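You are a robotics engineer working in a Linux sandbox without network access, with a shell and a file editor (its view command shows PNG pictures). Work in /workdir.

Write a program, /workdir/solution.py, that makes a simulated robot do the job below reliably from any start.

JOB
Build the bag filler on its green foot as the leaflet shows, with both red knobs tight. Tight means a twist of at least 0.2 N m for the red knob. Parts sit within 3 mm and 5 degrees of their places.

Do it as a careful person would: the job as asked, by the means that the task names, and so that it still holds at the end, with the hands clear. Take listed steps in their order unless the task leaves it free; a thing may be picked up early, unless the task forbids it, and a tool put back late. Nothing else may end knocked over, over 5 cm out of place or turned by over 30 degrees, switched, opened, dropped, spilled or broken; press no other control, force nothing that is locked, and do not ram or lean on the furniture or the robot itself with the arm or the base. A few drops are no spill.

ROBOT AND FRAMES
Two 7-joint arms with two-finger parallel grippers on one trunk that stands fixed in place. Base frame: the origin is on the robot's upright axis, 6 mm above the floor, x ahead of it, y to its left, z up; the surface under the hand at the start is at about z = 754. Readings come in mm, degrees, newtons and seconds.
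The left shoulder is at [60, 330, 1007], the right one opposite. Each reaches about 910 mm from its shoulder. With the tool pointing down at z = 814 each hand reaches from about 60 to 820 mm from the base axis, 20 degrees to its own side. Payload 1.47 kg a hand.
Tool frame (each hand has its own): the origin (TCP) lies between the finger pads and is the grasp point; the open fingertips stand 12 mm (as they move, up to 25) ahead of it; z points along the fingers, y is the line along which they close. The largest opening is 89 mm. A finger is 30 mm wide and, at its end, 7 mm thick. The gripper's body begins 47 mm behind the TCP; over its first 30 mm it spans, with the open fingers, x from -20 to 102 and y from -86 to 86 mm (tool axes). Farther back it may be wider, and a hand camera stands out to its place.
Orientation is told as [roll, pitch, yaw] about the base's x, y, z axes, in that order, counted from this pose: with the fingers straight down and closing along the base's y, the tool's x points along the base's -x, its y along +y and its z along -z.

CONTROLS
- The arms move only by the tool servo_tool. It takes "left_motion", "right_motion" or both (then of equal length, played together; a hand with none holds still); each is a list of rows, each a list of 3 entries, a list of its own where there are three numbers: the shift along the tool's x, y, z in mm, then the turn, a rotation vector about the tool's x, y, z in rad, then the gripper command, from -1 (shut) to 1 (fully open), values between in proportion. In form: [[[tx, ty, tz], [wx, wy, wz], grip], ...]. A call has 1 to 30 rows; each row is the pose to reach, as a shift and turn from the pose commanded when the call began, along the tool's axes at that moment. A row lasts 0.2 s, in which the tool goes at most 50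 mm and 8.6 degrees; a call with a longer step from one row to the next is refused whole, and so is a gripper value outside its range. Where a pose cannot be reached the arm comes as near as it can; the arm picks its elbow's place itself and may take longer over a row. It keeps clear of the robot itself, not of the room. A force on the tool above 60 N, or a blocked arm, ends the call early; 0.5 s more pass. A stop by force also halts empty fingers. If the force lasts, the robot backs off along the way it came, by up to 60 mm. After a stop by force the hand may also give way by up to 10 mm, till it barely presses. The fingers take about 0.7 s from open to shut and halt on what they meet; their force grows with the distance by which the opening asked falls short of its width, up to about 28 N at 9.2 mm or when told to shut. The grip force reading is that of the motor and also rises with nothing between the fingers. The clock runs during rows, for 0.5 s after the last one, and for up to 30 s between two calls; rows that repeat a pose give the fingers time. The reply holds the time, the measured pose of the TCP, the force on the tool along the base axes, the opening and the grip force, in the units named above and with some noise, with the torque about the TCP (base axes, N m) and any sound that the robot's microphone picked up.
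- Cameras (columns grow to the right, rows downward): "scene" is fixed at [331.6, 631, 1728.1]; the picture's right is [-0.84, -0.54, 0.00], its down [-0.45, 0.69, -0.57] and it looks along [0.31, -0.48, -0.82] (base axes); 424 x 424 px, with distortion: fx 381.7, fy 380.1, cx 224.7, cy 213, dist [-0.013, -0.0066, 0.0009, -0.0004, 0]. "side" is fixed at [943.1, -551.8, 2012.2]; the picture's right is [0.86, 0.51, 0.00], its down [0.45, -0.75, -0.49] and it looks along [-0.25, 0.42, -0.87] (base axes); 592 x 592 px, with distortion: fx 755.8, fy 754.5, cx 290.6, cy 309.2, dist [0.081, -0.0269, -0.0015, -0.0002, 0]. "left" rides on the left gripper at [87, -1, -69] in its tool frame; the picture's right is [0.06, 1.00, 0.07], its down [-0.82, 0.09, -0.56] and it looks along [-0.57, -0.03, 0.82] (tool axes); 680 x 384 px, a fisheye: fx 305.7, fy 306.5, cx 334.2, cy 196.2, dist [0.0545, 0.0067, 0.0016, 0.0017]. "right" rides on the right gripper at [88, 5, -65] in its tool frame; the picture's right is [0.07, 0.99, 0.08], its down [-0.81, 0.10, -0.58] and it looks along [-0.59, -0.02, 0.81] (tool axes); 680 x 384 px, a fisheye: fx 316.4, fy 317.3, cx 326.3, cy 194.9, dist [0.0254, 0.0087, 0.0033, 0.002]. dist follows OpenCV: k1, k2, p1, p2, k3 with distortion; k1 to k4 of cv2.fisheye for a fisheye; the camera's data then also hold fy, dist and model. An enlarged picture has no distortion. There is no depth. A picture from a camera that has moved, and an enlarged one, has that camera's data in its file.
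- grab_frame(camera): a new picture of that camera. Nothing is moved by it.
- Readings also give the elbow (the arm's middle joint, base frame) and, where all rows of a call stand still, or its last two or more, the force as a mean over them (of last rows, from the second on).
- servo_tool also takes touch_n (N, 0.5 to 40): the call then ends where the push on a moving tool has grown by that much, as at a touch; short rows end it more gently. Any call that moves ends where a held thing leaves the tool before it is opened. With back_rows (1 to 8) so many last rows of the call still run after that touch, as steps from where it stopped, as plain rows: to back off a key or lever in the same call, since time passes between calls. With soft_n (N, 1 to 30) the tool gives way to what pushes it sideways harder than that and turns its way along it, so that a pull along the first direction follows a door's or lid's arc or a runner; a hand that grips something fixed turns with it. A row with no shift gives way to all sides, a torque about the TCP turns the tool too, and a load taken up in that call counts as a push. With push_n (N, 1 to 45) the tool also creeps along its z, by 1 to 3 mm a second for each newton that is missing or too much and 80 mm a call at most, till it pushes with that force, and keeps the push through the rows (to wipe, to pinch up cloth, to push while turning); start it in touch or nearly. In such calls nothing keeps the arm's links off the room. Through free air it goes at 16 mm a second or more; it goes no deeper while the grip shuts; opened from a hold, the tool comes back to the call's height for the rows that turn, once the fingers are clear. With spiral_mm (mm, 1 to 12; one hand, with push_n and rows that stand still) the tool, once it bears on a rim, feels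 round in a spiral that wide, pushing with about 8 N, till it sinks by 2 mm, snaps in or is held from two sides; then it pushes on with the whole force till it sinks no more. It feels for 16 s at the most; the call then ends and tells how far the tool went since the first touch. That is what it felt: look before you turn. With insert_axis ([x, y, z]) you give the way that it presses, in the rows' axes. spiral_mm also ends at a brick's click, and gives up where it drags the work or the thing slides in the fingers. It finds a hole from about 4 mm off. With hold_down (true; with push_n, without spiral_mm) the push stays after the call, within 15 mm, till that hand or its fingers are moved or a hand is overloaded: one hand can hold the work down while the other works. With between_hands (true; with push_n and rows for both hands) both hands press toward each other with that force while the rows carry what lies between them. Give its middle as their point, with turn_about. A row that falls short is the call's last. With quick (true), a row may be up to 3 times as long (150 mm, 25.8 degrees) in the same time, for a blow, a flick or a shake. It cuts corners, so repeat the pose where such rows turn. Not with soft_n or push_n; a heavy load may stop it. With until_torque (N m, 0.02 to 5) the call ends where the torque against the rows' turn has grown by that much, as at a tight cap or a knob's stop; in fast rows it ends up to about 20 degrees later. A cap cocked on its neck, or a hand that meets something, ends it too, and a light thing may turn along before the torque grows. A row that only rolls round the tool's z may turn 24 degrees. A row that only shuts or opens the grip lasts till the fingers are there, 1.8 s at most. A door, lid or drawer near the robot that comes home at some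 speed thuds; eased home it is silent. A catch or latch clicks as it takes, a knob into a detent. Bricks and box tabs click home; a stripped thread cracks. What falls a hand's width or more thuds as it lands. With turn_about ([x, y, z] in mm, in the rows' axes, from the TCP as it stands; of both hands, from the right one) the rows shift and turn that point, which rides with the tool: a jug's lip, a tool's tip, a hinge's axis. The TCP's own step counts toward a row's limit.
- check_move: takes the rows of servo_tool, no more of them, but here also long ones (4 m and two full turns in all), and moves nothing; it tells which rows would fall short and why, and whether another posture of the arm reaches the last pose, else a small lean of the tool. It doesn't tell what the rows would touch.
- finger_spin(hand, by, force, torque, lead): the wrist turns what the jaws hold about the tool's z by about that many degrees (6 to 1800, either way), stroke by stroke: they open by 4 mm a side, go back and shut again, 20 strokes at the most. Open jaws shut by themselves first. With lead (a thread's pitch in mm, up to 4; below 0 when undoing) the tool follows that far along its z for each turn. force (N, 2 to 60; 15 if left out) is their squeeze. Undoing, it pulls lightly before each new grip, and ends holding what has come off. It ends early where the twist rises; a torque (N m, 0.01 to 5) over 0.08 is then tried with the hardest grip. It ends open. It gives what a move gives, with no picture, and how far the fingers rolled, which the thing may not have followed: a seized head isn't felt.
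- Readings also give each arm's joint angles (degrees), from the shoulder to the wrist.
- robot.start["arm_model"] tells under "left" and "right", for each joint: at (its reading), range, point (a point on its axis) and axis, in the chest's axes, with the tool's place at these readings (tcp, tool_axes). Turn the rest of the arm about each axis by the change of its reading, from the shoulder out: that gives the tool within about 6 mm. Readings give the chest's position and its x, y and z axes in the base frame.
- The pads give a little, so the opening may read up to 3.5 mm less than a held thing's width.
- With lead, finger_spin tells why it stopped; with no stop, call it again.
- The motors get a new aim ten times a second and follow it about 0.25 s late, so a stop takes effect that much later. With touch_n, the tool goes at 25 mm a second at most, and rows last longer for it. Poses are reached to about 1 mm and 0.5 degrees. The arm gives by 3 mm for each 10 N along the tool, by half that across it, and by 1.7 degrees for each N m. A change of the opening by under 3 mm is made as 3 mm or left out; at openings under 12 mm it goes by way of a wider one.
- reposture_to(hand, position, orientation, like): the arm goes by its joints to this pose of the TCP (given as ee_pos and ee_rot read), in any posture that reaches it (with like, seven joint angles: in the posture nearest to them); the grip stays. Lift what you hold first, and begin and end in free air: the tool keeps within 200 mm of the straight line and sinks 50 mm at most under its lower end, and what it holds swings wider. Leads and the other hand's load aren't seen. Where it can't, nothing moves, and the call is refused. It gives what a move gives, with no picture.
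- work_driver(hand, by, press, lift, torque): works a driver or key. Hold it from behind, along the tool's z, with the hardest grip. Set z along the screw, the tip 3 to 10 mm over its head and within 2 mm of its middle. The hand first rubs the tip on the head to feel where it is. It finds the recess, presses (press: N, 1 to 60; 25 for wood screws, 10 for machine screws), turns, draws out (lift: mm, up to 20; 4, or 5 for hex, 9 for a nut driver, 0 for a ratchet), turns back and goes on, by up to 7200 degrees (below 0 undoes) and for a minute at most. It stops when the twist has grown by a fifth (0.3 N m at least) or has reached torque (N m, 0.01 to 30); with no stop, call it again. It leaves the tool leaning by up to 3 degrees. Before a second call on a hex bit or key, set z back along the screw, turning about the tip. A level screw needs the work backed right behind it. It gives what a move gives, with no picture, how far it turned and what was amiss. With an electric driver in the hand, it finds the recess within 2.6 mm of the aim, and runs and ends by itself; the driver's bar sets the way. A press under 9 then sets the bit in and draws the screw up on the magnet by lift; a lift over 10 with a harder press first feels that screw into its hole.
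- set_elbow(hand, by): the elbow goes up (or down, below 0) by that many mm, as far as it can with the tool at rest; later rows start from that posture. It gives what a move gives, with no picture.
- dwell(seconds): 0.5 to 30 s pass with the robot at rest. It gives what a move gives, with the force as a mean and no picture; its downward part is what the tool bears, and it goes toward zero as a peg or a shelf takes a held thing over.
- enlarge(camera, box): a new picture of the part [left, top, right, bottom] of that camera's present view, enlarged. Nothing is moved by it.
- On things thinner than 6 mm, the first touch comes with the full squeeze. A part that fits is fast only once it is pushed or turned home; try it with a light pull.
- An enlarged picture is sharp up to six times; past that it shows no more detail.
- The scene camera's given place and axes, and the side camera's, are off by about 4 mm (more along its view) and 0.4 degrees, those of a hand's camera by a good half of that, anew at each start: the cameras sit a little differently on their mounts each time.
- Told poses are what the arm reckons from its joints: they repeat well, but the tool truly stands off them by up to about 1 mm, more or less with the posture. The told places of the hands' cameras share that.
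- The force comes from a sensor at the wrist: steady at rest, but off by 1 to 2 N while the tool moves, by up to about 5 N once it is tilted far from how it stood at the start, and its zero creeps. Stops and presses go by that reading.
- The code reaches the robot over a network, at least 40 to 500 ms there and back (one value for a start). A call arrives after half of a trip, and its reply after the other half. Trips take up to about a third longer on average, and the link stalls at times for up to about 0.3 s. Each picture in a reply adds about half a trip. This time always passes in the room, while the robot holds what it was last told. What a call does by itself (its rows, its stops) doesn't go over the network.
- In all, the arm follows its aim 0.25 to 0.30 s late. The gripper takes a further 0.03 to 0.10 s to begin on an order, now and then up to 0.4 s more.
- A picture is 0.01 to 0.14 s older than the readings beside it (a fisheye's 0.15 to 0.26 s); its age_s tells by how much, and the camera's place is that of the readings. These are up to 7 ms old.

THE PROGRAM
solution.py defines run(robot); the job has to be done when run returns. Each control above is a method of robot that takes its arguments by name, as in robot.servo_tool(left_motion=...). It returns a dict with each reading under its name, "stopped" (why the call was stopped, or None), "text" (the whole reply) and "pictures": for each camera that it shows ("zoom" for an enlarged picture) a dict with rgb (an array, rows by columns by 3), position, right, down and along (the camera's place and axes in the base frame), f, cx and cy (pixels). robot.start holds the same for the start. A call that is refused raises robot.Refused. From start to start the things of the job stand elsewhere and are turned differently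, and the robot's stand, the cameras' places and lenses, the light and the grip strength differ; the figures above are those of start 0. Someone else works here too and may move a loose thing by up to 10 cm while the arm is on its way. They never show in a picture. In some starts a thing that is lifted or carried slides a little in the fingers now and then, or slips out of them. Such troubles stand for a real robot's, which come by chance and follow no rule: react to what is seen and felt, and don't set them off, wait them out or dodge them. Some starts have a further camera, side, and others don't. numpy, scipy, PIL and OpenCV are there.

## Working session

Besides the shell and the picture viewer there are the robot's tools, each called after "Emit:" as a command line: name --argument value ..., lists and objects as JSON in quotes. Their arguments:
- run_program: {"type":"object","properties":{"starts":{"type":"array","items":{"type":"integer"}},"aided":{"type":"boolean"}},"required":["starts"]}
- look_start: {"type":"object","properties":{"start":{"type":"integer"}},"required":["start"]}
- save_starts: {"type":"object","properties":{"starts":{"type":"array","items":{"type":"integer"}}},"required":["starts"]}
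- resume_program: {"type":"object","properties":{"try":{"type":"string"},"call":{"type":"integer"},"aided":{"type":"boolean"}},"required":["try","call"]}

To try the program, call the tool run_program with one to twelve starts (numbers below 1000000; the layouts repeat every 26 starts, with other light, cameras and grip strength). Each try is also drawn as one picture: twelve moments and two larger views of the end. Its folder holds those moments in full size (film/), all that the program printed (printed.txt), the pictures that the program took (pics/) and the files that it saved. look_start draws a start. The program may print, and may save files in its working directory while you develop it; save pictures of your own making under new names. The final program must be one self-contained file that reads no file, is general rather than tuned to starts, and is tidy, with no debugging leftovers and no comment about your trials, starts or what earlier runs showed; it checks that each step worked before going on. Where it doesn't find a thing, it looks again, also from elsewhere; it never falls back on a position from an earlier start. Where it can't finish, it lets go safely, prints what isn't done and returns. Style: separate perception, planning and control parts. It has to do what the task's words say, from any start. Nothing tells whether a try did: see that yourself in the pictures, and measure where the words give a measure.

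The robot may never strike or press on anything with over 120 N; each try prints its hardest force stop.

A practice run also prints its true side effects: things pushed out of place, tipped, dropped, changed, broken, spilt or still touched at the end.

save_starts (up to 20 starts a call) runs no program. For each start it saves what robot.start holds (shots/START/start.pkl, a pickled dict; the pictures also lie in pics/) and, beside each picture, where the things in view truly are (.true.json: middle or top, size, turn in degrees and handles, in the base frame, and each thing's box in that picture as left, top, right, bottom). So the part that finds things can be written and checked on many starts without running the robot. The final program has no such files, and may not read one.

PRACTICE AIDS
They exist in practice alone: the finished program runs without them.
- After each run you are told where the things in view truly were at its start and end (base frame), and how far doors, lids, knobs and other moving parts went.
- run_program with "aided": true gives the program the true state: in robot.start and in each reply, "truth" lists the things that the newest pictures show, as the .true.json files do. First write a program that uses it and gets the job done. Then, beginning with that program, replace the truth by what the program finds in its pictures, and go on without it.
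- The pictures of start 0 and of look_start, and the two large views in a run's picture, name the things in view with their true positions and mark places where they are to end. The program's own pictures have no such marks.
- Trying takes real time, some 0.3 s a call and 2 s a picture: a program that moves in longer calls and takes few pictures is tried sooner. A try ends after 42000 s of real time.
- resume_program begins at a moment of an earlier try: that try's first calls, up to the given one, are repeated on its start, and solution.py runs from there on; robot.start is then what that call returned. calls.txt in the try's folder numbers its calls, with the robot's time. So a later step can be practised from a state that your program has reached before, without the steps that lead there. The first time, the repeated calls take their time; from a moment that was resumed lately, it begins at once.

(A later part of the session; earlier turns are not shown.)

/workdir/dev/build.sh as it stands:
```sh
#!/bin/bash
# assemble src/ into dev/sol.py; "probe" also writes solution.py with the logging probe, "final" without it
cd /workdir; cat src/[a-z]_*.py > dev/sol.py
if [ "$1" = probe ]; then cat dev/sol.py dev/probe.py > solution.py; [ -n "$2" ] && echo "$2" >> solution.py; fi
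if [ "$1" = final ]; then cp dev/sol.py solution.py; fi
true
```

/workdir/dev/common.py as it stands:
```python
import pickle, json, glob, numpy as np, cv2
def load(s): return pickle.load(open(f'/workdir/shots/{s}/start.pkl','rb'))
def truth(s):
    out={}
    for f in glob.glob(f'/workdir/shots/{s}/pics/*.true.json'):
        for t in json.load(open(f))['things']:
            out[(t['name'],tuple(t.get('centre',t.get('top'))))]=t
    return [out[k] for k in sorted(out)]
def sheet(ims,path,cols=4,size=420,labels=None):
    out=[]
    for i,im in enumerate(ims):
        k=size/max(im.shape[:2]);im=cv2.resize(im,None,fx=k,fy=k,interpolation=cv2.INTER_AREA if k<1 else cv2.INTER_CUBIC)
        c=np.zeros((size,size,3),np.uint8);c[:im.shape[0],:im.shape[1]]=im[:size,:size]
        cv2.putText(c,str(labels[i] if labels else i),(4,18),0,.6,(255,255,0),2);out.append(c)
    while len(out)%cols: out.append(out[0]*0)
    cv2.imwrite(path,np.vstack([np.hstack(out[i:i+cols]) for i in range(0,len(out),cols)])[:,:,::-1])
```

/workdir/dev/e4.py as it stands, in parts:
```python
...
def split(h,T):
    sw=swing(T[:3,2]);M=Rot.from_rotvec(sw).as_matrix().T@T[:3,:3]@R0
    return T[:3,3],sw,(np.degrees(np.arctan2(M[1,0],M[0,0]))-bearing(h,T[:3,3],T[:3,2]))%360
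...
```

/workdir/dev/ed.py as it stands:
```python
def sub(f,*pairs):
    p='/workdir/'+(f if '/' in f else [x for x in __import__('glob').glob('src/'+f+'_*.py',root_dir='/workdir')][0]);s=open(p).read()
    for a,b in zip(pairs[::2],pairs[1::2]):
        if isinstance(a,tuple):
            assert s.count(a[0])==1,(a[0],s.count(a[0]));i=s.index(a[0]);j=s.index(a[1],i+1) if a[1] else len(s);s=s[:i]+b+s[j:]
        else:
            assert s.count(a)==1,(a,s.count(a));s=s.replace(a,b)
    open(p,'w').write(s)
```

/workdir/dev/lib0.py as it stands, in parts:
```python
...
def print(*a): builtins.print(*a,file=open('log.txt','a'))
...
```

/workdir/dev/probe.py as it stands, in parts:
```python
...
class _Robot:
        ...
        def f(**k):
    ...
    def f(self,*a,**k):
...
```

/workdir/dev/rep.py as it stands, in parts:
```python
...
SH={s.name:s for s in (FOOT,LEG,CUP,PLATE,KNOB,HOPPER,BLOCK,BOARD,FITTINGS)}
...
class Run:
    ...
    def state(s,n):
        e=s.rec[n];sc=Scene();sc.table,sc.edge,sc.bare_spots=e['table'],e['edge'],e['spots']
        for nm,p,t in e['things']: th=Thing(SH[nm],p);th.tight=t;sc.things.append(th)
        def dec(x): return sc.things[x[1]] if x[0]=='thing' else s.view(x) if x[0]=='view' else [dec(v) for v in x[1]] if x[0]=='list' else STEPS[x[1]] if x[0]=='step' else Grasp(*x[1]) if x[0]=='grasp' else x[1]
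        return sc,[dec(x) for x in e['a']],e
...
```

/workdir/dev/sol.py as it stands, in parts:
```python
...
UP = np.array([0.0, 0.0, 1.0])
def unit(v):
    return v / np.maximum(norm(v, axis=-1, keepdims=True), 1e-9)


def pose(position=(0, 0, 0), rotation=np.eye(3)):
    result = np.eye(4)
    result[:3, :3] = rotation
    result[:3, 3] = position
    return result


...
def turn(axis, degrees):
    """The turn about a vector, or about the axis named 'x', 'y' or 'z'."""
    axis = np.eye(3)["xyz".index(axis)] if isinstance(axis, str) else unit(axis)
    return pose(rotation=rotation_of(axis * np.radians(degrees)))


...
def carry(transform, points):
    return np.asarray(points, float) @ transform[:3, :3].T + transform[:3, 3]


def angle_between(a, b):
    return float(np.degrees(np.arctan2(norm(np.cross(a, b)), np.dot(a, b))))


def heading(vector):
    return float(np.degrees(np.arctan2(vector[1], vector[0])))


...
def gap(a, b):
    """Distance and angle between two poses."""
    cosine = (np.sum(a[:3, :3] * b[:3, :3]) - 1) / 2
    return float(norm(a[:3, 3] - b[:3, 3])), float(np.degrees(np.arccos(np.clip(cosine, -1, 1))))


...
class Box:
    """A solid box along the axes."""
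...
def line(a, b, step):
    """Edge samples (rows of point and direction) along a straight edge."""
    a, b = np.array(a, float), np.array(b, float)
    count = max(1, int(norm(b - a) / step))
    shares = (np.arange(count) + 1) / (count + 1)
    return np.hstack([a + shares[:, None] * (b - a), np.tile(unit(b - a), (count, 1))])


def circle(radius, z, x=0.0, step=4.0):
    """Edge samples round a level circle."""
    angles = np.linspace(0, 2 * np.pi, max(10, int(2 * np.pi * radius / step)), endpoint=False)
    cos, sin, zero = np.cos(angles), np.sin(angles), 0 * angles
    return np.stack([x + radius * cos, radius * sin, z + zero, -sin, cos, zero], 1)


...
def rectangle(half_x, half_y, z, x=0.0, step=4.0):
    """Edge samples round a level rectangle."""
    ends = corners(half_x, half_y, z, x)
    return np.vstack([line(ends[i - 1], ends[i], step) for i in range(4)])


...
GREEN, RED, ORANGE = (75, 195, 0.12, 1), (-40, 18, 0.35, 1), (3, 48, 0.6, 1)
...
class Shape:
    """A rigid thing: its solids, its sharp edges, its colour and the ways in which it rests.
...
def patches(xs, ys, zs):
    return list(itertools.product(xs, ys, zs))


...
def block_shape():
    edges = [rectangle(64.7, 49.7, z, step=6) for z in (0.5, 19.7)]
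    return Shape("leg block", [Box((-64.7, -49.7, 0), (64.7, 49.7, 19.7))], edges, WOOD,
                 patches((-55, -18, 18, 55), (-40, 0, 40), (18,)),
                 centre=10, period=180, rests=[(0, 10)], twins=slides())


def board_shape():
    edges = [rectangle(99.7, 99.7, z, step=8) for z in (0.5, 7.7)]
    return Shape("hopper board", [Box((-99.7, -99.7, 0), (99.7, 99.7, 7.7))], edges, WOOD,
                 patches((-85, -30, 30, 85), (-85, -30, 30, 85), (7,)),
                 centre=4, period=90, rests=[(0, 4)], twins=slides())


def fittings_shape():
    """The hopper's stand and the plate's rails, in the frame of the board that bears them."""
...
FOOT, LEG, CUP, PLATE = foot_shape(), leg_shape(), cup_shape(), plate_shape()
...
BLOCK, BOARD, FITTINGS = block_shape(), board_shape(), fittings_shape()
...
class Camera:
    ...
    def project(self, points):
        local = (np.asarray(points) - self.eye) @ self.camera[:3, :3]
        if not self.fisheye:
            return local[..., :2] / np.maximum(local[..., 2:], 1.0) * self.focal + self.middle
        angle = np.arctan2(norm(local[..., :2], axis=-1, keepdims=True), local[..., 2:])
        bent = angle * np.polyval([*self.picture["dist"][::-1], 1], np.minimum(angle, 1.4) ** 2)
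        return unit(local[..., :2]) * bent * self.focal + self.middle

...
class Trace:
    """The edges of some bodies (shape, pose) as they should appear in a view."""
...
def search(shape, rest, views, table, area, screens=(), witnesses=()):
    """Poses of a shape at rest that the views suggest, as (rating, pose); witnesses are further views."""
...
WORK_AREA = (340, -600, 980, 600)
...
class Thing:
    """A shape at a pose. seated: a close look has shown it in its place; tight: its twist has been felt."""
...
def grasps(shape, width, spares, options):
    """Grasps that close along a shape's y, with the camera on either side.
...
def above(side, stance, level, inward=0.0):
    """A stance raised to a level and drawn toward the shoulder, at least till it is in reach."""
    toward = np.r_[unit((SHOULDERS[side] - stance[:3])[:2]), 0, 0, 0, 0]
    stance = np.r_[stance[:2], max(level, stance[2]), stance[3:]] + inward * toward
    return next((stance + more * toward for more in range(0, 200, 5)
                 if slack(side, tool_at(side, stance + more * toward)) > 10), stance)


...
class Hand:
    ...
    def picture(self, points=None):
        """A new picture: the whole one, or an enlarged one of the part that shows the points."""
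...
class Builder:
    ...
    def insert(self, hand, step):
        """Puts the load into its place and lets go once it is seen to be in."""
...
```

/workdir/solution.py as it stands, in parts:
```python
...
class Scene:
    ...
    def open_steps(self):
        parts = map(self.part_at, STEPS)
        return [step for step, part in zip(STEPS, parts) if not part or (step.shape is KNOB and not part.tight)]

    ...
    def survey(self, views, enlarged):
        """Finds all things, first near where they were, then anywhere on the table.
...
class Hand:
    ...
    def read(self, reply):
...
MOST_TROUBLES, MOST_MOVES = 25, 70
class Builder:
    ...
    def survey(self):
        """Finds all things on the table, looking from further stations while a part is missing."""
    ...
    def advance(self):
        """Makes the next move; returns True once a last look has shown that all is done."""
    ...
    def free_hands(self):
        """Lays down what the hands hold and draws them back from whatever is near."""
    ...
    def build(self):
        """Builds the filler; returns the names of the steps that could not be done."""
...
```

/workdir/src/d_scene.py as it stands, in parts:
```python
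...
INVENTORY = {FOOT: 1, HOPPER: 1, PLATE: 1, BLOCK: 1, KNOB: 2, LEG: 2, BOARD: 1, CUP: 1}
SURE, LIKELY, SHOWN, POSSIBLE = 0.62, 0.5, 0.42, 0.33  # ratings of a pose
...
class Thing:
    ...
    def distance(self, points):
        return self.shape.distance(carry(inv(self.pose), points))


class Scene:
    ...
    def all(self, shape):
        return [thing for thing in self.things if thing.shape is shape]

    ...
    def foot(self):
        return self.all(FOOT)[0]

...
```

View /workdir/dev/z.jpg

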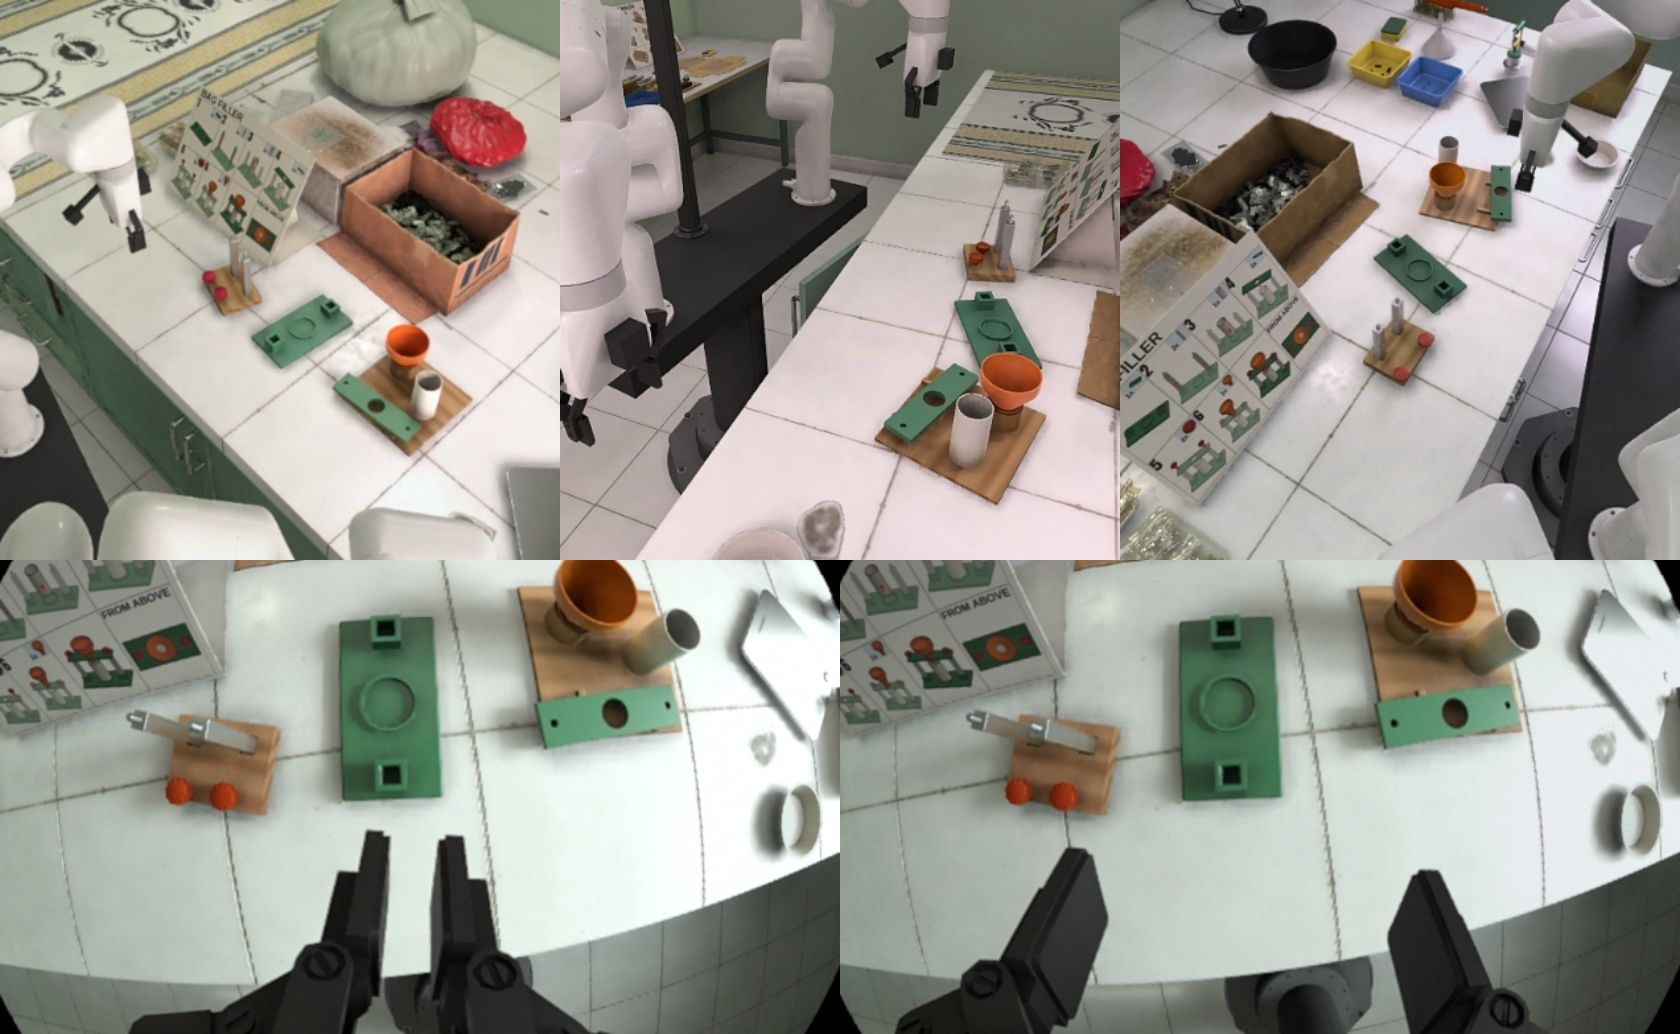

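```bash
cd /workdir && python3 - <<'E'
import json,glob
names={}
for s in range(26):
    out={}
    for g in glob.glob(f'/workdir/shots/{s}/pics/*.true.json'):
        d=json.load(open(g))
        for t in (d if isinstance(d,list) else d.get('things',d)):
            out[t['name']]=t
    for n,t in out.items(): names.setdefault(n,[]).append((s,t))
for n,v in names.items(): print(n,len(v),{k:x for k,x in v[0][1].items() if k not in('name','box')})
E
grep -l -i leaflet runs/*/*.txt runs/*/*.json 2>/dev/null | head -3; ls runs/020_start7; cat dev/rep.py
```

```text
green filler foot 26 {'centre': [698.0, -2.0, 772.0], 'size': [210.0, 110.0, 37.0], 'yaw': -138.0, 'tilt': 0, 'foot_top_z': [754.0, 791.0]}
square leg 26 {'centre': [662.0, 203.0, 830.0], 'size': [18.0, 18.0, 142.0], 'yaw': -167.0, 'tilt': 0, 'foot_top_z': [760.0, 901.0]}
white bag cup 26 {'centre': [709.0, -329.0, 811.0], 'size': [52.0, 52.0, 99.0], 'yaw': 0.0, 'tilt': 0, 'foot_top_z': [762.0, 861.0]}
green bridge plate 26 {'centre': [598.0, -274.0, 773.0], 'size': [190.0, 52.0, 10.0], 'yaw': -35.0, 'tilt': 7, 'foot_top_z': [758.0, 789.0]}
orange hopper 26 {'centre': [755.0, -200.0, 811.0], 'size': [90.0, 90.0, 97.0], 'yaw': -99.0, 'tilt': 5, 'foot_top_z': [758.0, 865.0]}
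red knob 26 {'centre': [603.0, 180.0, 784.0], 'size': [31.0, 30.0, 21.0], 'yaw': 169.0, 'tilt': 0, 'foot_top_z': [774.0, 795.0]}
hopper board 17 {'centre': [675.0, -241.0, 777.0], 'size': [200.0, 200.0, 46.0], 'yaw': -79.0, 'tilt': 0, 'foot_top_z': [754.0, 800.0]}
leg block 24 {'centre': [632.0, 234.0, 764.0], 'size': [130.0, 100.0, 20.0], 'yaw': -81.0, 'tilt': 0, 'foot_top_z': [754.0, 774.0]}
carton flap 2 {'centre': [825.0, -153.0, 761.0], 'moves': 'turns', 'axis': [0.28, 0.96, 0.0], 'pivot': [910.0, 3.0, 761.0], 'now': -0.1, 'shut_open': [0.0, 80.0]}
white counting dish 3 {'centre': [598.0, -666.0, 766.0], 'size': [120.0, 117.0, 32.0], 'yaw': -107.0, 'tilt': 0, 'foot_top_z': [750.0, 782.0]}
kitchen scale tare button 2 {'centre': [783.0, -773.0, 769.0], 'handles': [[783.0, -773.0, 771.0]], 'moves': 'slides', 'axis': [0.0, 0.0, -1.0], 'now': -0.0, 'shut_open': [0.0, 2.0]}
kitchen scale 1 {'centre': [821.0, -679.0, 759.0], 'size': [170.0, 220.0, 18.0], 'yaw': -54.0, 'tilt': 0, 'foot_top_z': [750.0, 768.0]}
bag filler leaflet 8 {'centre': [725.0, 324.0, 883.0], 'size': [420.0, 193.0, 265.0], 'yaw': -90.0, 'tilt': 0, 'foot_top_z': [750.0, 1016.0]}
steel tab 1 {'centre': [887.0, -21.0, 763.0], 'size': [26.0, 10.0, 1.0], 'yaw': -48.0, 'tilt': 0, 'foot_top_z': [763.0, 764.0]}
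amber tab packet 1 {'centre': [553.0, 767.0, 769.0], 'size': [96.0, 38.0, 12.0], 'yaw': 110.0, 'tilt': 0, 'foot_top_z': [763.0, 775.0]}
runs/005_start13/printed.txt
calls.txt
film
film.png
log.txt
pics
printed.txt
rec.pkl
solution.py
from data import *
SH={s.name:s for s in (FOOT,LEG,CUP,PLATE,KNOB,HOPPER,BLOCK,BOARD,FITTINGS)}
CZ={v[0]:(k,v[1]) for k,v in NAMES.items()}
class Run:
    def __init__(s,name):
        s.d=glob.glob('/workdir/runs/'+name+'*')[0] if '_' not in name else '/workdir/runs/'+name
        s.rec,s.meta=pickle.load(open(s.d+'/rec.pkl','rb'))
        s.files=sorted([f for f in glob.glob(s.d+'/pics/*.png') if not os.path.basename(f).startswith('000_')],key=lambda f:int(os.path.basename(f).split('_')[0]))
    def pic(s,i): return dict(s.meta[i],rgb=cv2.imread(s.files[i])[:,:,::-1].copy())
    def view(s,e):
        if isinstance(e,int): e=s.meta[e]['view']
        v=View(s.pic(e[1]),e[5],gripper_boxes(e[4]-2.5),e[3]);v.camera=e[2];v.id=e[1];v.tool=e[5];v.opening=e[4];return v
    def state(s,n):
        e=s.rec[n];sc=Scene();sc.table,sc.edge,sc.bare_spots=e['table'],e['edge'],e['spots']
        for nm,p,t in e['things']: th=Thing(SH[nm],p);th.tight=t;sc.things.append(th)
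        def dec(x): return sc.things[x[1]] if x[0]=='thing' else s.view(x) if x[0]=='view' else [dec(v) for v in x[1]] if x[0]=='list' else STEPS[x[1]] if x[0]=='step' else Grasp(*x[1]) if x[0]=='grasp' else x[1]
        return sc,[dec(x) for x in e['a']],e
    def truth(s,i,shape,near):
        n,cz=CZ[shape];T=[t for t in s.meta[i]['truth'] if t['name']==n]
        return min(T,key=lambda t:norm(carry(near,[0,0,cz])-t['centre'])) if T else None
    def err(s,i,shape,p):
        t=s.truth(i,shape,p);return carry(p,[0,0,CZ[shape][1]])-t['centre'] if t else None
    def survey_args(s,n):
        sc,a,e=s.state(n);last=max(v.id for v in a[0]);zs=[]
        for i in range(last+1,len(s.meta)):
            w=s.meta[i].get('view')
            if not w or s.meta[i].get('model')=='fisheye' or abs(w[5][2,3]-ALOFT)>4: break
            zs.append(i)
        s.used=[]
        @functools.lru_cache(maxsize=None)
        def enl(area):
            c=np.r_[np.add(area[:2],area[2:])/2,sc.table+60]
            def off(i):
                m=s.meta[i];l=carry(inv(m['view'][2]),c);return angle_between(l,[(340-m['cx'])/m['f'],(340-m['cy'])/m['f'],1])
            i=min(zs[::2],key=lambda i:off(i)+off(i+1));s.used.append(i);return [s.view(i),s.view(i+1)]
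        return sc,a[0],enl
```

```bash
cd /workdir && cat dev/data.py | head -60; python3 - <<'E'
import json,glob,numpy as np
for s in range(26):
    out={}
    for g in glob.glob(f'/workdir/shots/{s}/pics/*.true.json'):
        d=json.load(open(g))
        for t in (d if isinstance(d,list) else d.get('things',d)):
            out[t['name']]=t
    if 'bag filler leaflet' in out:
        L=out['bag filler leaflet'];c=np.array(L['centre'][:2]);a=np.radians(L['yaw']);R=np.array([[np.cos(a),np.sin(a)],[-np.sin(a),np.cos(a)]])
        print(s,L['centre'],L['size'],L['yaw'],[(n[:10],(R@(np.array(out[n]['centre'][:2])-c)).round(),round(out[n]['yaw']-L['yaw'])) for n in ('leg block','green filler foot','hopper board') if n in out])
E
ls runs | tr '\n' ' '
```

```text
import os; os.environ['OMP_NUM_THREADS']=os.environ['OPENBLAS_NUM_THREADS']='1'
from common import *
exec("from %s import *"%os.environ.get("SOL","sol"))
import time,sys
cv2.setNumThreads(1)
np.set_printoptions(suppress=True,precision=2,linewidth=170)
RUNS=sorted(glob.glob('/workdir/runs/007_*')+glob.glob('/workdir/runs/008_*'))
NAMES={'green filler foot':(FOOT,18.5),'square leg':(LEG,70.75),'white bag cup':(CUP,49.5),'green bridge plate':(PLATE,5),'orange hopper':(HOPPER,48.5),'red knob':(KNOB,10.5),'leg block':(BLOCK,10),'hopper board':(BOARD,23)}
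def loadrun(r):
    P=pickle.load(open(r+'/pics.pkl','rb'));tr={}
    for p in P:
        for t in p['truth'] or []:
            if not any(k[0]==t['name'] and norm(np.array(k[1])-t['centre'])<8 for k in tr): tr[t['name'],tuple(t['centre'])]=t
    W={p['cam']:white_of(p['rgb']) for p in P if p.get('tag')=='survey'}
    return P,list(tr.values()),W
def mkview(p,W,mount=None,screen=True):
    C=camera_pose(p)
    if mount is not None: C=C@mount[p['cam']]
    return View(p,C,W[p['cam']],[(gripper_boxes(p.get('w',0)),p['tool'])] if screen and 'tool' in p else [])
def overlay(view,bodies,screens=(),im=None):
    im=view.picture['rgb'].copy() if im is None else im
    for b in bodies:
        t=Trace(view,[b],screens)
        for u,m in zip(t.pixels,t.matches()): cv2.circle(im,tuple(int(x) for x in np.round(u*8)),4 if view.fisheye else 11,(0,255,255) if m>.5 else (255,0,255),-1,cv2.LINE_AA,3)
    return im
5 [725.0, 324.0, 883.0] [420.0, 193.0, 265.0] -90.0 [('leg block', array([ 270., -195.]), 29), ('green fill', array([ 481., -167.]), 84), ('hopper boa', array([ 692., -112.]), 8)]
7 [748.0, 324.0, 893.0] [420.0, 193.0, 265.0] -91.0 [('leg block', array([ 264., -186.]), 4), ('green fill', array([ 421., -100.]), 116), ('hopper boa', array([ 727., -141.]), -12)]
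8 [769.0, 517.0, 889.0] [420.0, 193.0, 265.0] -86.0 [('leg block', array([ 221., -183.]), 21), ('green fill', array([405., -77.]), 44)]
13 [720.0, 455.0, 886.0] [420.0, 193.0, 265.0] -90.0 [('leg block', array([ 225., -196.]), -13), ('green fill', array([ 450., -163.]), 61), ('hopper boa', array([ 689., -165.]), 13)]
15 [709.0, 509.0, 897.0] [420.0, 193.0, 265.0] -75.0 [('leg block', array([ 228., -201.]), -11), ('green fill', array([ 429., -164.]), 53)]
16 [806.0, 275.0, 888.0] [420.0, 193.0, 265.0] -98.0 [('leg block', array([ 267., -218.]), -43), ('green fill', array([ 440., -184.]), 271), ('hopper boa', array([ 693., -102.]), -17)]
19 [705.0, 439.0, 889.0] [420.0, 193.0, 265.0] -82.0 [('leg block', array([ 228., -218.]), -13), ('green fill', array([ 426., -144.]), 113), ('hopper boa', array([ 700., -151.]), -10)]
24 [727.0, 531.0, 894.0] [420.0, 193.0, 265.0] -74.0 [('leg block', array([ 201., -174.]), -10), ('green fill', array([ 386., -179.]), 110), ('hopper boa', array([ 673., -174.]), -21)]
003_start11 004_start13 005_start13 006_start13 007_start26 007_start32 007_start34 007_start42 007_start51 008_start53 008_start55 008_start56 008_start57 008_start59 008_start61 008_start62 008_start63 008_start67 008_start69 008_start74 008_start76 009_start13 010_start13 011_start0 011_start13 011_start5 012_start0 012_start10 012_start16 012_start5 012_start7 013_start5 014_start13 014_start16 014_start24 014_start4 014_start5 014_start8 015_start105 015_start106 015_start107 015_start110 015_start113 015_start115 015_start116 015_start118 015_start119 015_start127 015_start128 015_start129 016_start106 016_start115 016_start116 016_start119 016_start127 016_start128 017_start130 017_start132 018_start132 018_start136 018_start137 018_start139 018_start140 018_start141 019_start140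 020_start110 020_start113 020_start115 020_start116 020_start140 020_start7 021_start110 021_start140 021_start142 021_start145 021_start147 021_start148 
```

```bash
cd /workdir && dev/build.sh && cat > dev/l1.py <<'E'
from rep import *
out=[]
for run,c,yaw in (('014_start13',(720,455,886),-90),('014_start16',(806,275,888),-98),('014_start5',(725,324,883),-90)):
    R=Run(run);sc,a,e=R.state(0);views=a[0]
    W=pose((c[0],c[1],c[2]-132.5))@turn('z',yaw)
    for v in (views[0],):
        us,ws=np.meshgrid(np.arange(-250,250,1.),np.arange(340,-40,-1.))
        lean=np.radians(30)
        P=np.stack([us,-96+ws*np.sin(lean),ws*np.cos(lean)],-1)
        px=v.project(carry(W,P)).astype(np.float32)
        im=cv2.remap(v.picture['rgb'],px,None,cv2.INTER_LINEAR)
        for k in range(0,500,50): cv2.line(im,(k,0),(k,6),(255,0,0))
        for k in range(40,380,50): cv2.line(im,(0,k),(6,k),(255,0,0))
        out.append(np.vstack([im,cv2.resize(v.picture['rgb'],(500,282))]))
cv2.imwrite('z.jpg',np.hstack(out)[:,:,::-1])
E
cd dev && python3 l1.py
```

```text
(no output)
```

View /workdir/dev/z.jpg

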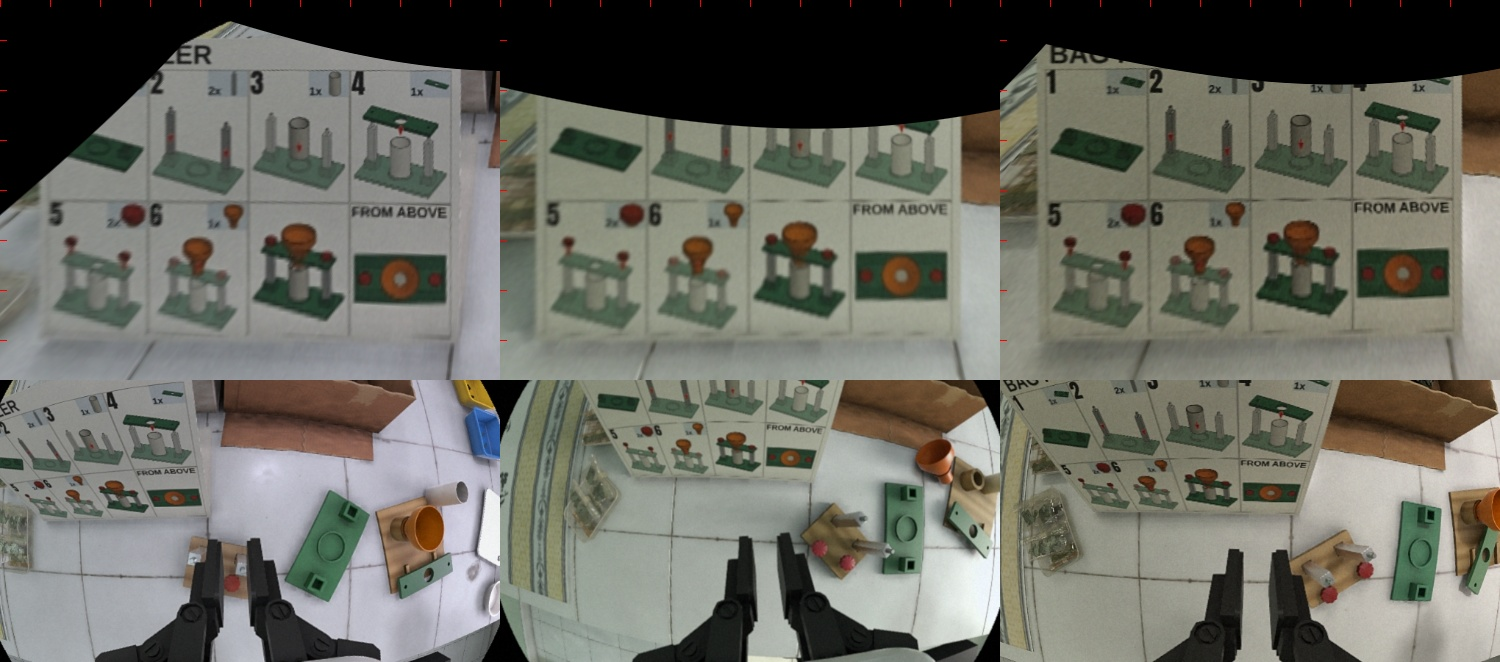

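```bash
cd /workdir && grep -c LEAFLET src/*.py; python3 - <<'E'
import sys;sys.path.insert(0,'dev')
from ed import sub
sub('b','def fingers_shape():','''def leaflet_shape():
    """The leaflet on its stand, known by its last panel, which shows the filler from above. x runs down the page."""
    edges = [rectangle(24, 46, 0), circle(19, 0), rectangle(65.5, 51, 0, step=8)]
    return Shape("leaflet", [Box((-237, -361, -8), (65, 59, 0))], edges, GREEN, patches((-17, 17), (-38, -25, 25, 38), (0,)),
                 rests=[(60, 57)])


def fingers_shape():''',
'BLOCK, BOARD, FITTINGS = block_shape(), board_shape(), fittings_shape()','BLOCK, BOARD, FITTINGS, LEAFLET = block_shape(), board_shape(), fittings_shape(), leaflet_shape()')
E
dev/build.sh; cat > dev/l2.py <<'E'
from rep import *
for d in sorted(glob.glob('/workdir/runs/01[4568]*/rec.pkl')+glob.glob('/workdir/runs/02*/rec.pkl')):
    R=Run(d.split('/')[-2])
    if not R.rec or 'after' not in R.rec[0]: continue
    sc,a,e=R.state(0);views=a[0];things=[Thing(SH[n],p) for n,p,_ in e['after']];table=things[0].pose[2,3]
    t=time.time();f=sorted(search(LEAFLET,LEAFLET.rests[0],views,table,WORK_AREA,[(things[0].shape.solids,things[0].pose)]),key=lambda x:-x[0])
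    o=[x for x in f if gap(x[1],f[0][1])[0]>30 or gap(x[1],f[0][1])[1]>20]
    print(d.split('/')[-2],int(d.split('start')[1].split('/')[0])%26,'%.1fs'%(time.time()-t),[(round(s,2),carry(p,(-112,-151,0))[:2].round(),round(p[2,3]-table),round(heading(p[:3,1])),round(angle_between(UP,p[:3,2]))) for s,p in f[:1]+o[:1]],flush=True)
E
cd dev && timeout 560 python3 l2.py | sed -e 's/np.float64//g' -e 's/array//g'
```

```text
src/a_geometry.py:0
src/b_shapes.py:0
src/c_vision.py:0
src/d_scene.py:0
src/e_planning.py:0
src/f_control.py:0Traceback (most recent call last):
  File "/workdir/dev/l2.py", line 6, in <module>
    t=time.time();f=sorted(search(LEAFLET,LEAFLET.rests[0],views,table,WORK_AREA,[(things[0].shape.solids,things[0].pose)]),key=lambda x:-x[0])
                           ~~~~~~^^^^^^^^^^^^^^^^^^^^^^^^^^^^^^^^^^^^^^^^^^^^^^^^^^^^^^^^^^^^^^^^^^^^^^^^^^^^^^^^^^^^^^^^^^
  File "/workdir/dev/sol.py", line 735, in search
    for where in guesses(shape, rest, view, table, area, 4):
                 ~~~~~~~^^^^^^^^^^^^^^^^^^^^^^^^^^^^^^^^^^^
  File "/workdir/dev/sol.py", line 688, in guesses
    pixels = trace.pixels[some, None] + likely @ trace.jacobian[some, :2]
             ~~~~~~~~~~~~^^^^^^^^^^^^
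IndexError: index 0 is out of bounds for axis 0 with size 0
```

```bash
cd /workdir && python3 - <<'E'
import sys;sys.path.insert(0,'dev')
from ed import sub
sub('c','''            if not len(likely):
                continue
            trace = Trace(view, [(shape, where)], clipped=False)
''','''            trace = len(likely) and Trace(view, [(shape, where)], clipped=False)
            if not trace or not trace.whole:
                continue
''')
E
dev/build.sh; cd dev && timeout 560 python3 l2.py | sed -e 's/np.float64//g' -e 's/array//g'
```

```text
014_start13 13 3.0s [((0.8), ([707., 455.]), 60, -90, 62), ((0.48), ([449.,  87.]), 67, -29, 65)]
014_start16 16 3.2s [((0.82), ([795., 279.]), 61, -98, 62), ((0.17), ([841., 396.]), 49, 68, 62)]
014_start24 24 3.5s [((0.72), ([713., 531.]), 58, -74, 62), ((0.38), ([362., 103.]), 58, -76, 80)]
014_start4 4 3.1s [((0.83), ([712., 483.]), 60, -78, 62), ((0.44), ([757., -65.]), 37, 114, 65)]
014_start5 5 3.7s [((0.97), ([ 386., -257.]), 59, -29, 74), ((0.78), ([715., 325.]), 59, -90, 62)]
014_start8 8 3.1s [((0.8), ([758., 517.]), 60, -87, 63), ((0.33), ([ 523., -280.]), 45, 77, 62)]
015_start105 1 3.0s [((0.41), ([ 502., -272.]), 59, 61, 63), ((0.26), ([877., -79.]), 69, 179, 66)]
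015_start107 3 3.7s [((1.0), ([ 632., -389.]), 60, 76, 74), ((0.78), ([747., 432.]), 59, -82, 63)]
015_start110 6 2.5s [((0.79), ([774., 660.]), 56, -79, 64), ((0.65), ([ 735., -214.]), 43, 105, 67)]
015_start113 9 3.1s [((0.77), ([654., 540.]), 60, -82, 62), ((0.32), ([790., -60.]), 67, -178, 64)]
015_start118 14 2.9s [((0.84), ([757., 417.]), 59, -93, 62), ((0.39), ([440.,  89.]), 48, -7, 64)]
015_start128 24 3.2s [((0.72), ([721., 533.]), 62, -75, 62), ((0.4), ([508.,  11.]), 68, 35, 69)]
016_start106 2 3.2s [((0.82), ([825., 265.]), 59, -101, 62), ((0.44), ([ 760., -199.]), 73, 149, 72)]
016_start115 11 3.0s [((0.79), ([923., 293.]), 60, -105, 62), ((0.32), ([ 483., -420.]), 50, 78, 66)]
016_start116 12 3.6s [((0.8), ([844., 309.]), 60, -102, 63), ((0.47), ([470.,  15.]), 67, -28, 56)]
016_start119 15 3.6s [((1.0), ([ 617., -358.]), 59, 65, 73), ((0.81), ([698., 509.]), 57, -75, 62)]
016_start127 23 3.6s [((0.76), ([830., 338.]), 61, -96, 63), ((0.41), ([ 718., -308.]), 58, 82, 66)]
016_start128 24 3.4s [((0.73), ([721., 533.]), 58, -75, 62), ((0.38), ([ 742., -271.]), 47, 139, 66)]
018_start132 2 3.8s [((0.8), ([823., 265.]), 61, -101, 63), ((0.45), ([ 754., -194.]), 71, 149, 71)]
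018_start136 6 2.9s [((0.88), ([776., 659.]), 61, -79, 63), ((0.59), ([ 722., -172.]), 51, 105, 66)]
018_start137 7 3.9s [((0.79), ([737., 327.]), 59, -91, 62), ((0.37), ([491., -29.]), 47, 27, 61)]
018_start139 9 3.3s [((0.78), ([652., 541.]), 57, -81, 62), ((0.34), ([ 413., -224.]), 60, 56, 72)]
018_start140 10 3.4s [((0.78), ([858., 388.]), 57, -106, 62), ((0.27), ([867., 470.]), 63, -107, 66)]
018_start141 11 2.9s [((0.8), ([923., 292.]), 62, -105, 62), ((0.47), ([ 505., -438.]), 57, 77, 78)]
020_start110 6 2.4s [((0.78), ([774., 660.]), 56, -79, 64), ((0.6), ([ 736., -217.]), 42, 105, 67)]
020_start113 9 3.1s [((0.78), ([654., 541.]), 59, -82, 62), ((0.39), ([ 705., -132.]), 58, 91, 69)]
020_start115 11 2.9s [((0.77), ([926., 293.]), 60, -105, 61), ((0.34), ([ 514., -423.]), 47, 77, 57)]
020_start116 12 3.7s [((0.81), ([843., 309.]), 60, -102, 63), ((0.43), ([530.,  72.]), 47, -29, 62)]
020_start140 10 2.9s [((0.79), ([858., 388.]), 58, -106, 62), ((0.27), ([869., 471.]), 65, -106, 65)]
020_start7 7 3.5s [((0.81), ([737., 325.]), 61, -92, 62), ((0.23), ([763., 404.]), 56, -103, 60)]
021_start140 10 2.9s [((0.79), ([858., 388.]), 58, -106, 62), ((0.27), ([ 791., -118.]), 41, 166, 67)]
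021_start142 12 3.5s [((0.46), ([512.,  80.]), 46, -30, 63), ((0.46), ([ 494., -175.]), 54, -77, 67)]
021_start145 15 3.0s [((0.9), ([ 623., -344.]), 59, 65, 73), ((0.81), ([697., 507.]), 60, -75, 62)]
021_start147 17 2.9s [((0.83), ([810., 399.]), 60, -94, 62), ((0.46), ([823.,  52.]), 59, -158, 66)]
021_start148 18 2.9s [((0.78), ([894., 392.]), 61, -103, 62), ((0.6), ([766., 128.]), 56, 77, 73)]
```

```bash
cd /workdir && python3 - <<'E'
import sys;sys.path.insert(0,'dev')
from ed import sub
sub('b','rests=[(60, 57)]','rests=[(62, 59)]')
E
dev/build.sh; cd dev && cat > l3.py <<'E'
from rep import *
ims=[]
for run in ('015_start105','021_start142'):
    R=Run(run);sc,a,e=R.state(0);views=a[0];things=[Thing(SH[n],p) for n,p,_ in e['after']];table=things[0].pose[2,3]
    f=sorted(search(LEAFLET,LEAFLET.rests[0],views,table,WORK_AREA),key=lambda x:-x[0])
    print([(round(s,2),p[:3,3].round(),round(heading(p[:3,1]))) for s,p in f[:3]])
    ims.append(np.hstack([views[0].picture['rgb'],views[2].picture['rgb']]))
cv2.imwrite('z.jpg',np.vstack(ims)[:,:,::-1])
E
python3 l3.py
```

```text
[(np.float64(0.83), array([789., 302., 823.]), -90), (np.float64(0.83), array([789., 302., 823.]), -90), (np.float64(0.26), array([640.,  21., 829.]), 2)]
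[(np.float64(0.97), array([ 438., -360.,  823.]), -76), (np.float64(0.74), array([759., 170., 820.]), -103), (np.float64(0.5), array([ 491., -351.,  815.]), -76)]
```

View /workdir/dev/z.jpg

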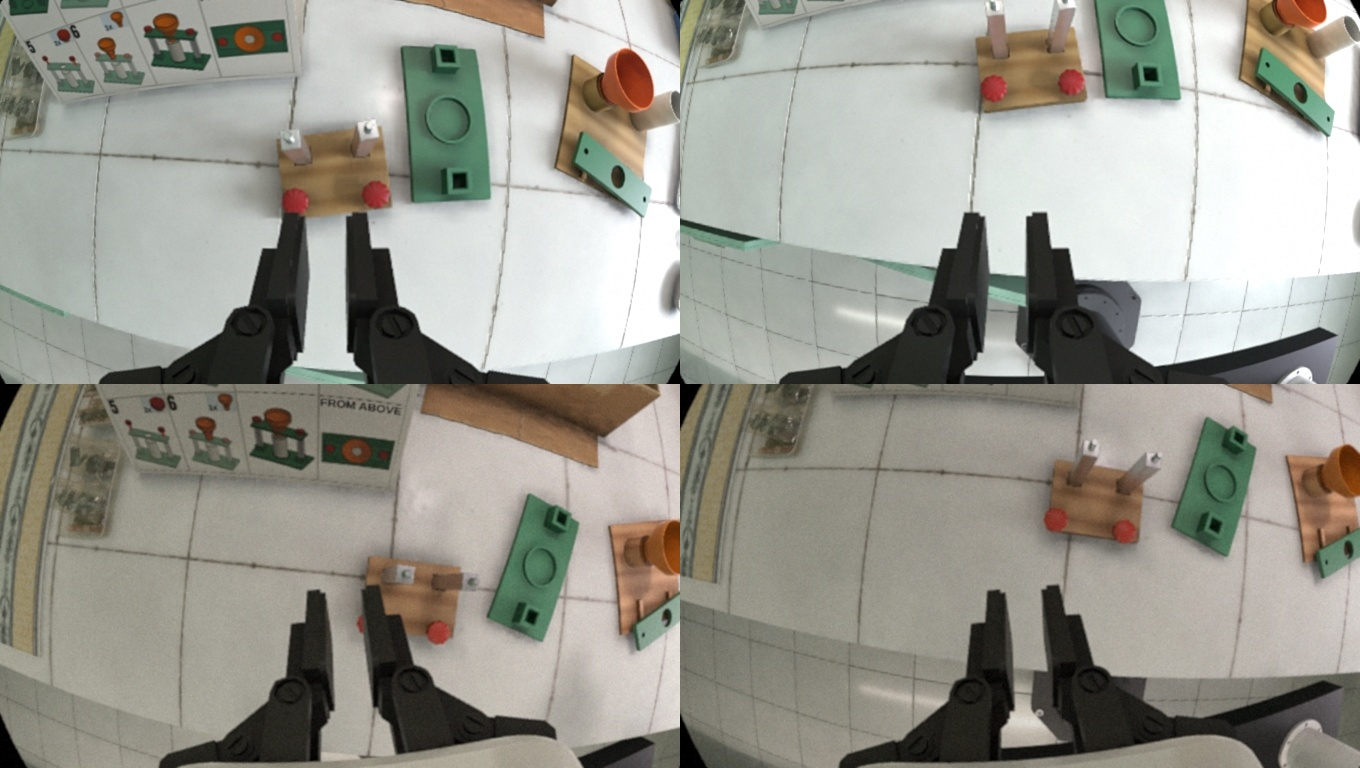

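```bash
cd /workdir && grep -c "_add_leaflet" src/d_scene.py; python3 - <<'E'
import sys;sys.path.insert(0,'dev')
from ed import sub
sub('d','''        for shape in list(INVENTORY)[1:]:
''','''        self._add_leaflet(views)
        for shape in list(INVENTORY)[1:]:
''','''    def _add_fittings(self, views):''','''    def _add_leaflet(self, views):
        """Notes the leaflet's stand as an obstacle, once a view that faces it shows it clearly."""
        for view in [] if self.all(LEAFLET) else views:
            for score, where in search(LEAFLET, LEAFLET.rests[0], [view], self.table, WORK_AREA):
                leaflet, facing = Thing(LEAFLET, where), unit(carry(inv(where), view.eye))[2]
                if score >= SURE and facing > 0.5 and leaflet.distance(self.foot.skin).min() > 0:
                    self.things.append(leaflet)
                    return

    def _add_fittings(self, views):''')
sub('e','grasps(PLATE, 16, (12,), [(0, (0, 18, 1.2), 0, 7)])','grasps(PLATE, 8, (20,), [(0, (0, 22, 1.2), 0, 7)])')
E
sed -i 's/BLOCK,BOARD,FITTINGS)}/BLOCK,BOARD,FITTINGS,LEAFLET)}/' dev/rep.py
dev/build.sh; cd dev; cat > l2.py <<'E'
from rep import *
for d in sorted(glob.glob('/workdir/runs/01[4568]*/rec.pkl')+glob.glob('/workdir/runs/02*/rec.pkl')):
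    R=Run(d.split('/')[-2])
    if not R.rec or 'after' not in R.rec[0]: continue
    sc,a,e=R.state(0);views=a[0];things=[Thing(SH[n],p) for n,p,_ in e['after']];sc.table=things[0].pose[2,3];out=[]
    for v in views:
        sc.things=things[:1];sc._add_leaflet([v])
        out+=['%s %d gap %d'%(carry(t.pose,(-112,-151,0))[:2].round(),heading(t.pose[:3,1]),min(t.distance(o.skin).min() for o in things)) for t in sc.all(LEAFLET)]
    print(d.split('/')[-2],int(d.split('start')[1].split('/')[0])%26,out,flush=True)
E
timeout 560 python3 l2.py
```

```text
0
014_start13 13 ['[708. 455.] -89 gap 35', '[708. 455.] -89 gap 35']
014_start16 16 ['[802. 279.] -99 gap 60', '[799. 284.] -98 gap 66']
014_start24 24 ['[713. 530.] -74 gap 18', '[712. 528.] -75 gap 20', '[710. 530.] -75 gap 25']
014_start4 4 ['[710. 479.] -77 gap 51', '[714. 482.] -78 gap 48', '[711. 481.] -78 gap 49', '[716. 482.] -79 gap 48']
014_start5 5 ['[715. 325.] -89 gap 67', '[716. 324.] -89 gap 67', '[714. 325.] -90 gap 68']
014_start8 8 ['[756. 515.] -85 gap 39', '[756. 515.] -85 gap 38', '[763. 522.] -87 gap 41']
015_start105 1 ['[840. 456.] -89 gap 83', '[829. 438.] -87 gap 87']
015_start107 3 ['[746. 430.] -80 gap 36', '[745. 427.] -80 gap 37']
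015_start110 6 ['[774. 660.] -79 gap 45']
015_start113 9 ['[654. 542.] -81 gap 51', '[652. 538.] -80 gap 54']
015_start118 14 ['[756. 415.] -92 gap 67', '[754. 415.] -92 gap 69', '[756. 416.] -93 gap 69']
015_start128 24 ['[717. 533.] -74 gap 19', '[715. 532.] -75 gap 20']
016_start106 2 ['[822. 264.] -100 gap 25']
016_start115 11 ['[928. 289.] -104 gap 17', '[923. 294.] -104 gap 21']
016_start116 12 ['[843. 308.] -102 gap 96', '[845. 312.] -102 gap 100']
016_start119 15 ['[697. 505.] -74 gap 43', '[697. 507.] -76 gap 46', '[697. 509.] -76 gap 43', '[696. 508.] -76 gap 50']
016_start127 23 ['[829. 337.] -95 gap 25', '[833. 342.] -96 gap 29']
016_start128 24 ['[718. 534.] -74 gap 18', '[715. 527.] -75 gap 17']
018_start132 2 ['[823. 265.] -101 gap 28', '[827. 266.] -101 gap 28', '[832. 270.] -101 gap 29']
018_start136 6 ['[777. 661.] -79 gap 43', '[776. 659.] -78 gap 44']
018_start137 7 ['[736. 327.] -91 gap 42', '[742. 327.] -92 gap 40', '[742. 332.] -91 gap 45']
018_start139 9 ['[651. 540.] -80 gap 52', '[652. 538.] -80 gap 52']
018_start140 10 ['[853. 386.] -105 gap 57']
018_start141 11 ['[926. 292.] -105 gap 20']
020_start110 6 ['[774. 661.] -79 gap 46']
020_start113 9 ['[654. 542.] -81 gap 52', '[654. 540.] -81 gap 52', '[652. 540.] -81 gap 51']
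020_start115 11 ['[926. 288.] -103 gap 18', '[923. 294.] -104 gap 21']
020_start116 12 ['[843. 308.] -102 gap 96', '[845. 312.] -102 gap 100']
020_start140 10 ['[853. 386.] -105 gap 56']
020_start7 7 ['[737. 325.] -91 gap 41', '[741. 325.] -92 gap 43', '[740. 330.] -91 gap 44']
021_start140 10 ['[854. 386.] -106 gap 56']
021_start142 12 []
021_start145 15 ['[697. 506.] -74 gap 45', '[697. 508.] -75 gap 44']
021_start147 17 ['[807. 397.] -92 gap 25', '[811. 397.] -94 gap 24']
021_start148 18 ['[895. 389.] -102 gap 42', '[896. 397.] -103 gap 49']
```

```bash
cd /workdir && python3 - <<'E'
import sys;sys.path.insert(0,'dev')
from ed import sub
sub('b','rests=[(0, 75), (90, 11), (78, 24), (102, 22)]','rests=[(0, 75), (90, 11), (78, 24), (102, 22), (0, 90)]')
sub('a','from collections import namedtuple','from collections import Counter, namedtuple')
sub('f','MOST_TROUBLES, MOST_MOVES = 25, 70','MOST_TROUBLES, MOST_MOVES = 8, 70  # troubles at one step, and moves in all, before the job is given up',
('    def build(self):','        return [] if done'),'''    def build(self):
        """Builds the filler; returns the names of the steps that could not be done."""
        troubles, surveyed, done = Counter(), False, False
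        for _ in range(MOST_MOVES):
            try:
                if not surveyed:
                    self.free_hands()
                    self.survey()
                    surveyed = True
                done = self.advance()
            except (Trouble, self.robot.Refused) as trouble:
                print(f"Trouble: {trouble}")
                self.planner.failed += [self.working.tool] if self.working else []
                troubles[len(self.scene.open_steps())] += 1
                surveyed = False
            if done or max(troubles.values(), default=0) > MOST_TROUBLES:
                break
''')
E
dev/build.sh probe "_DROPS=dict(leg=1,cup=1,plate=1,knob=1,hopper=1)"; python3 -c "import ast;ast.parse(open('solution.py').read())"
```

```text
(no output)
```

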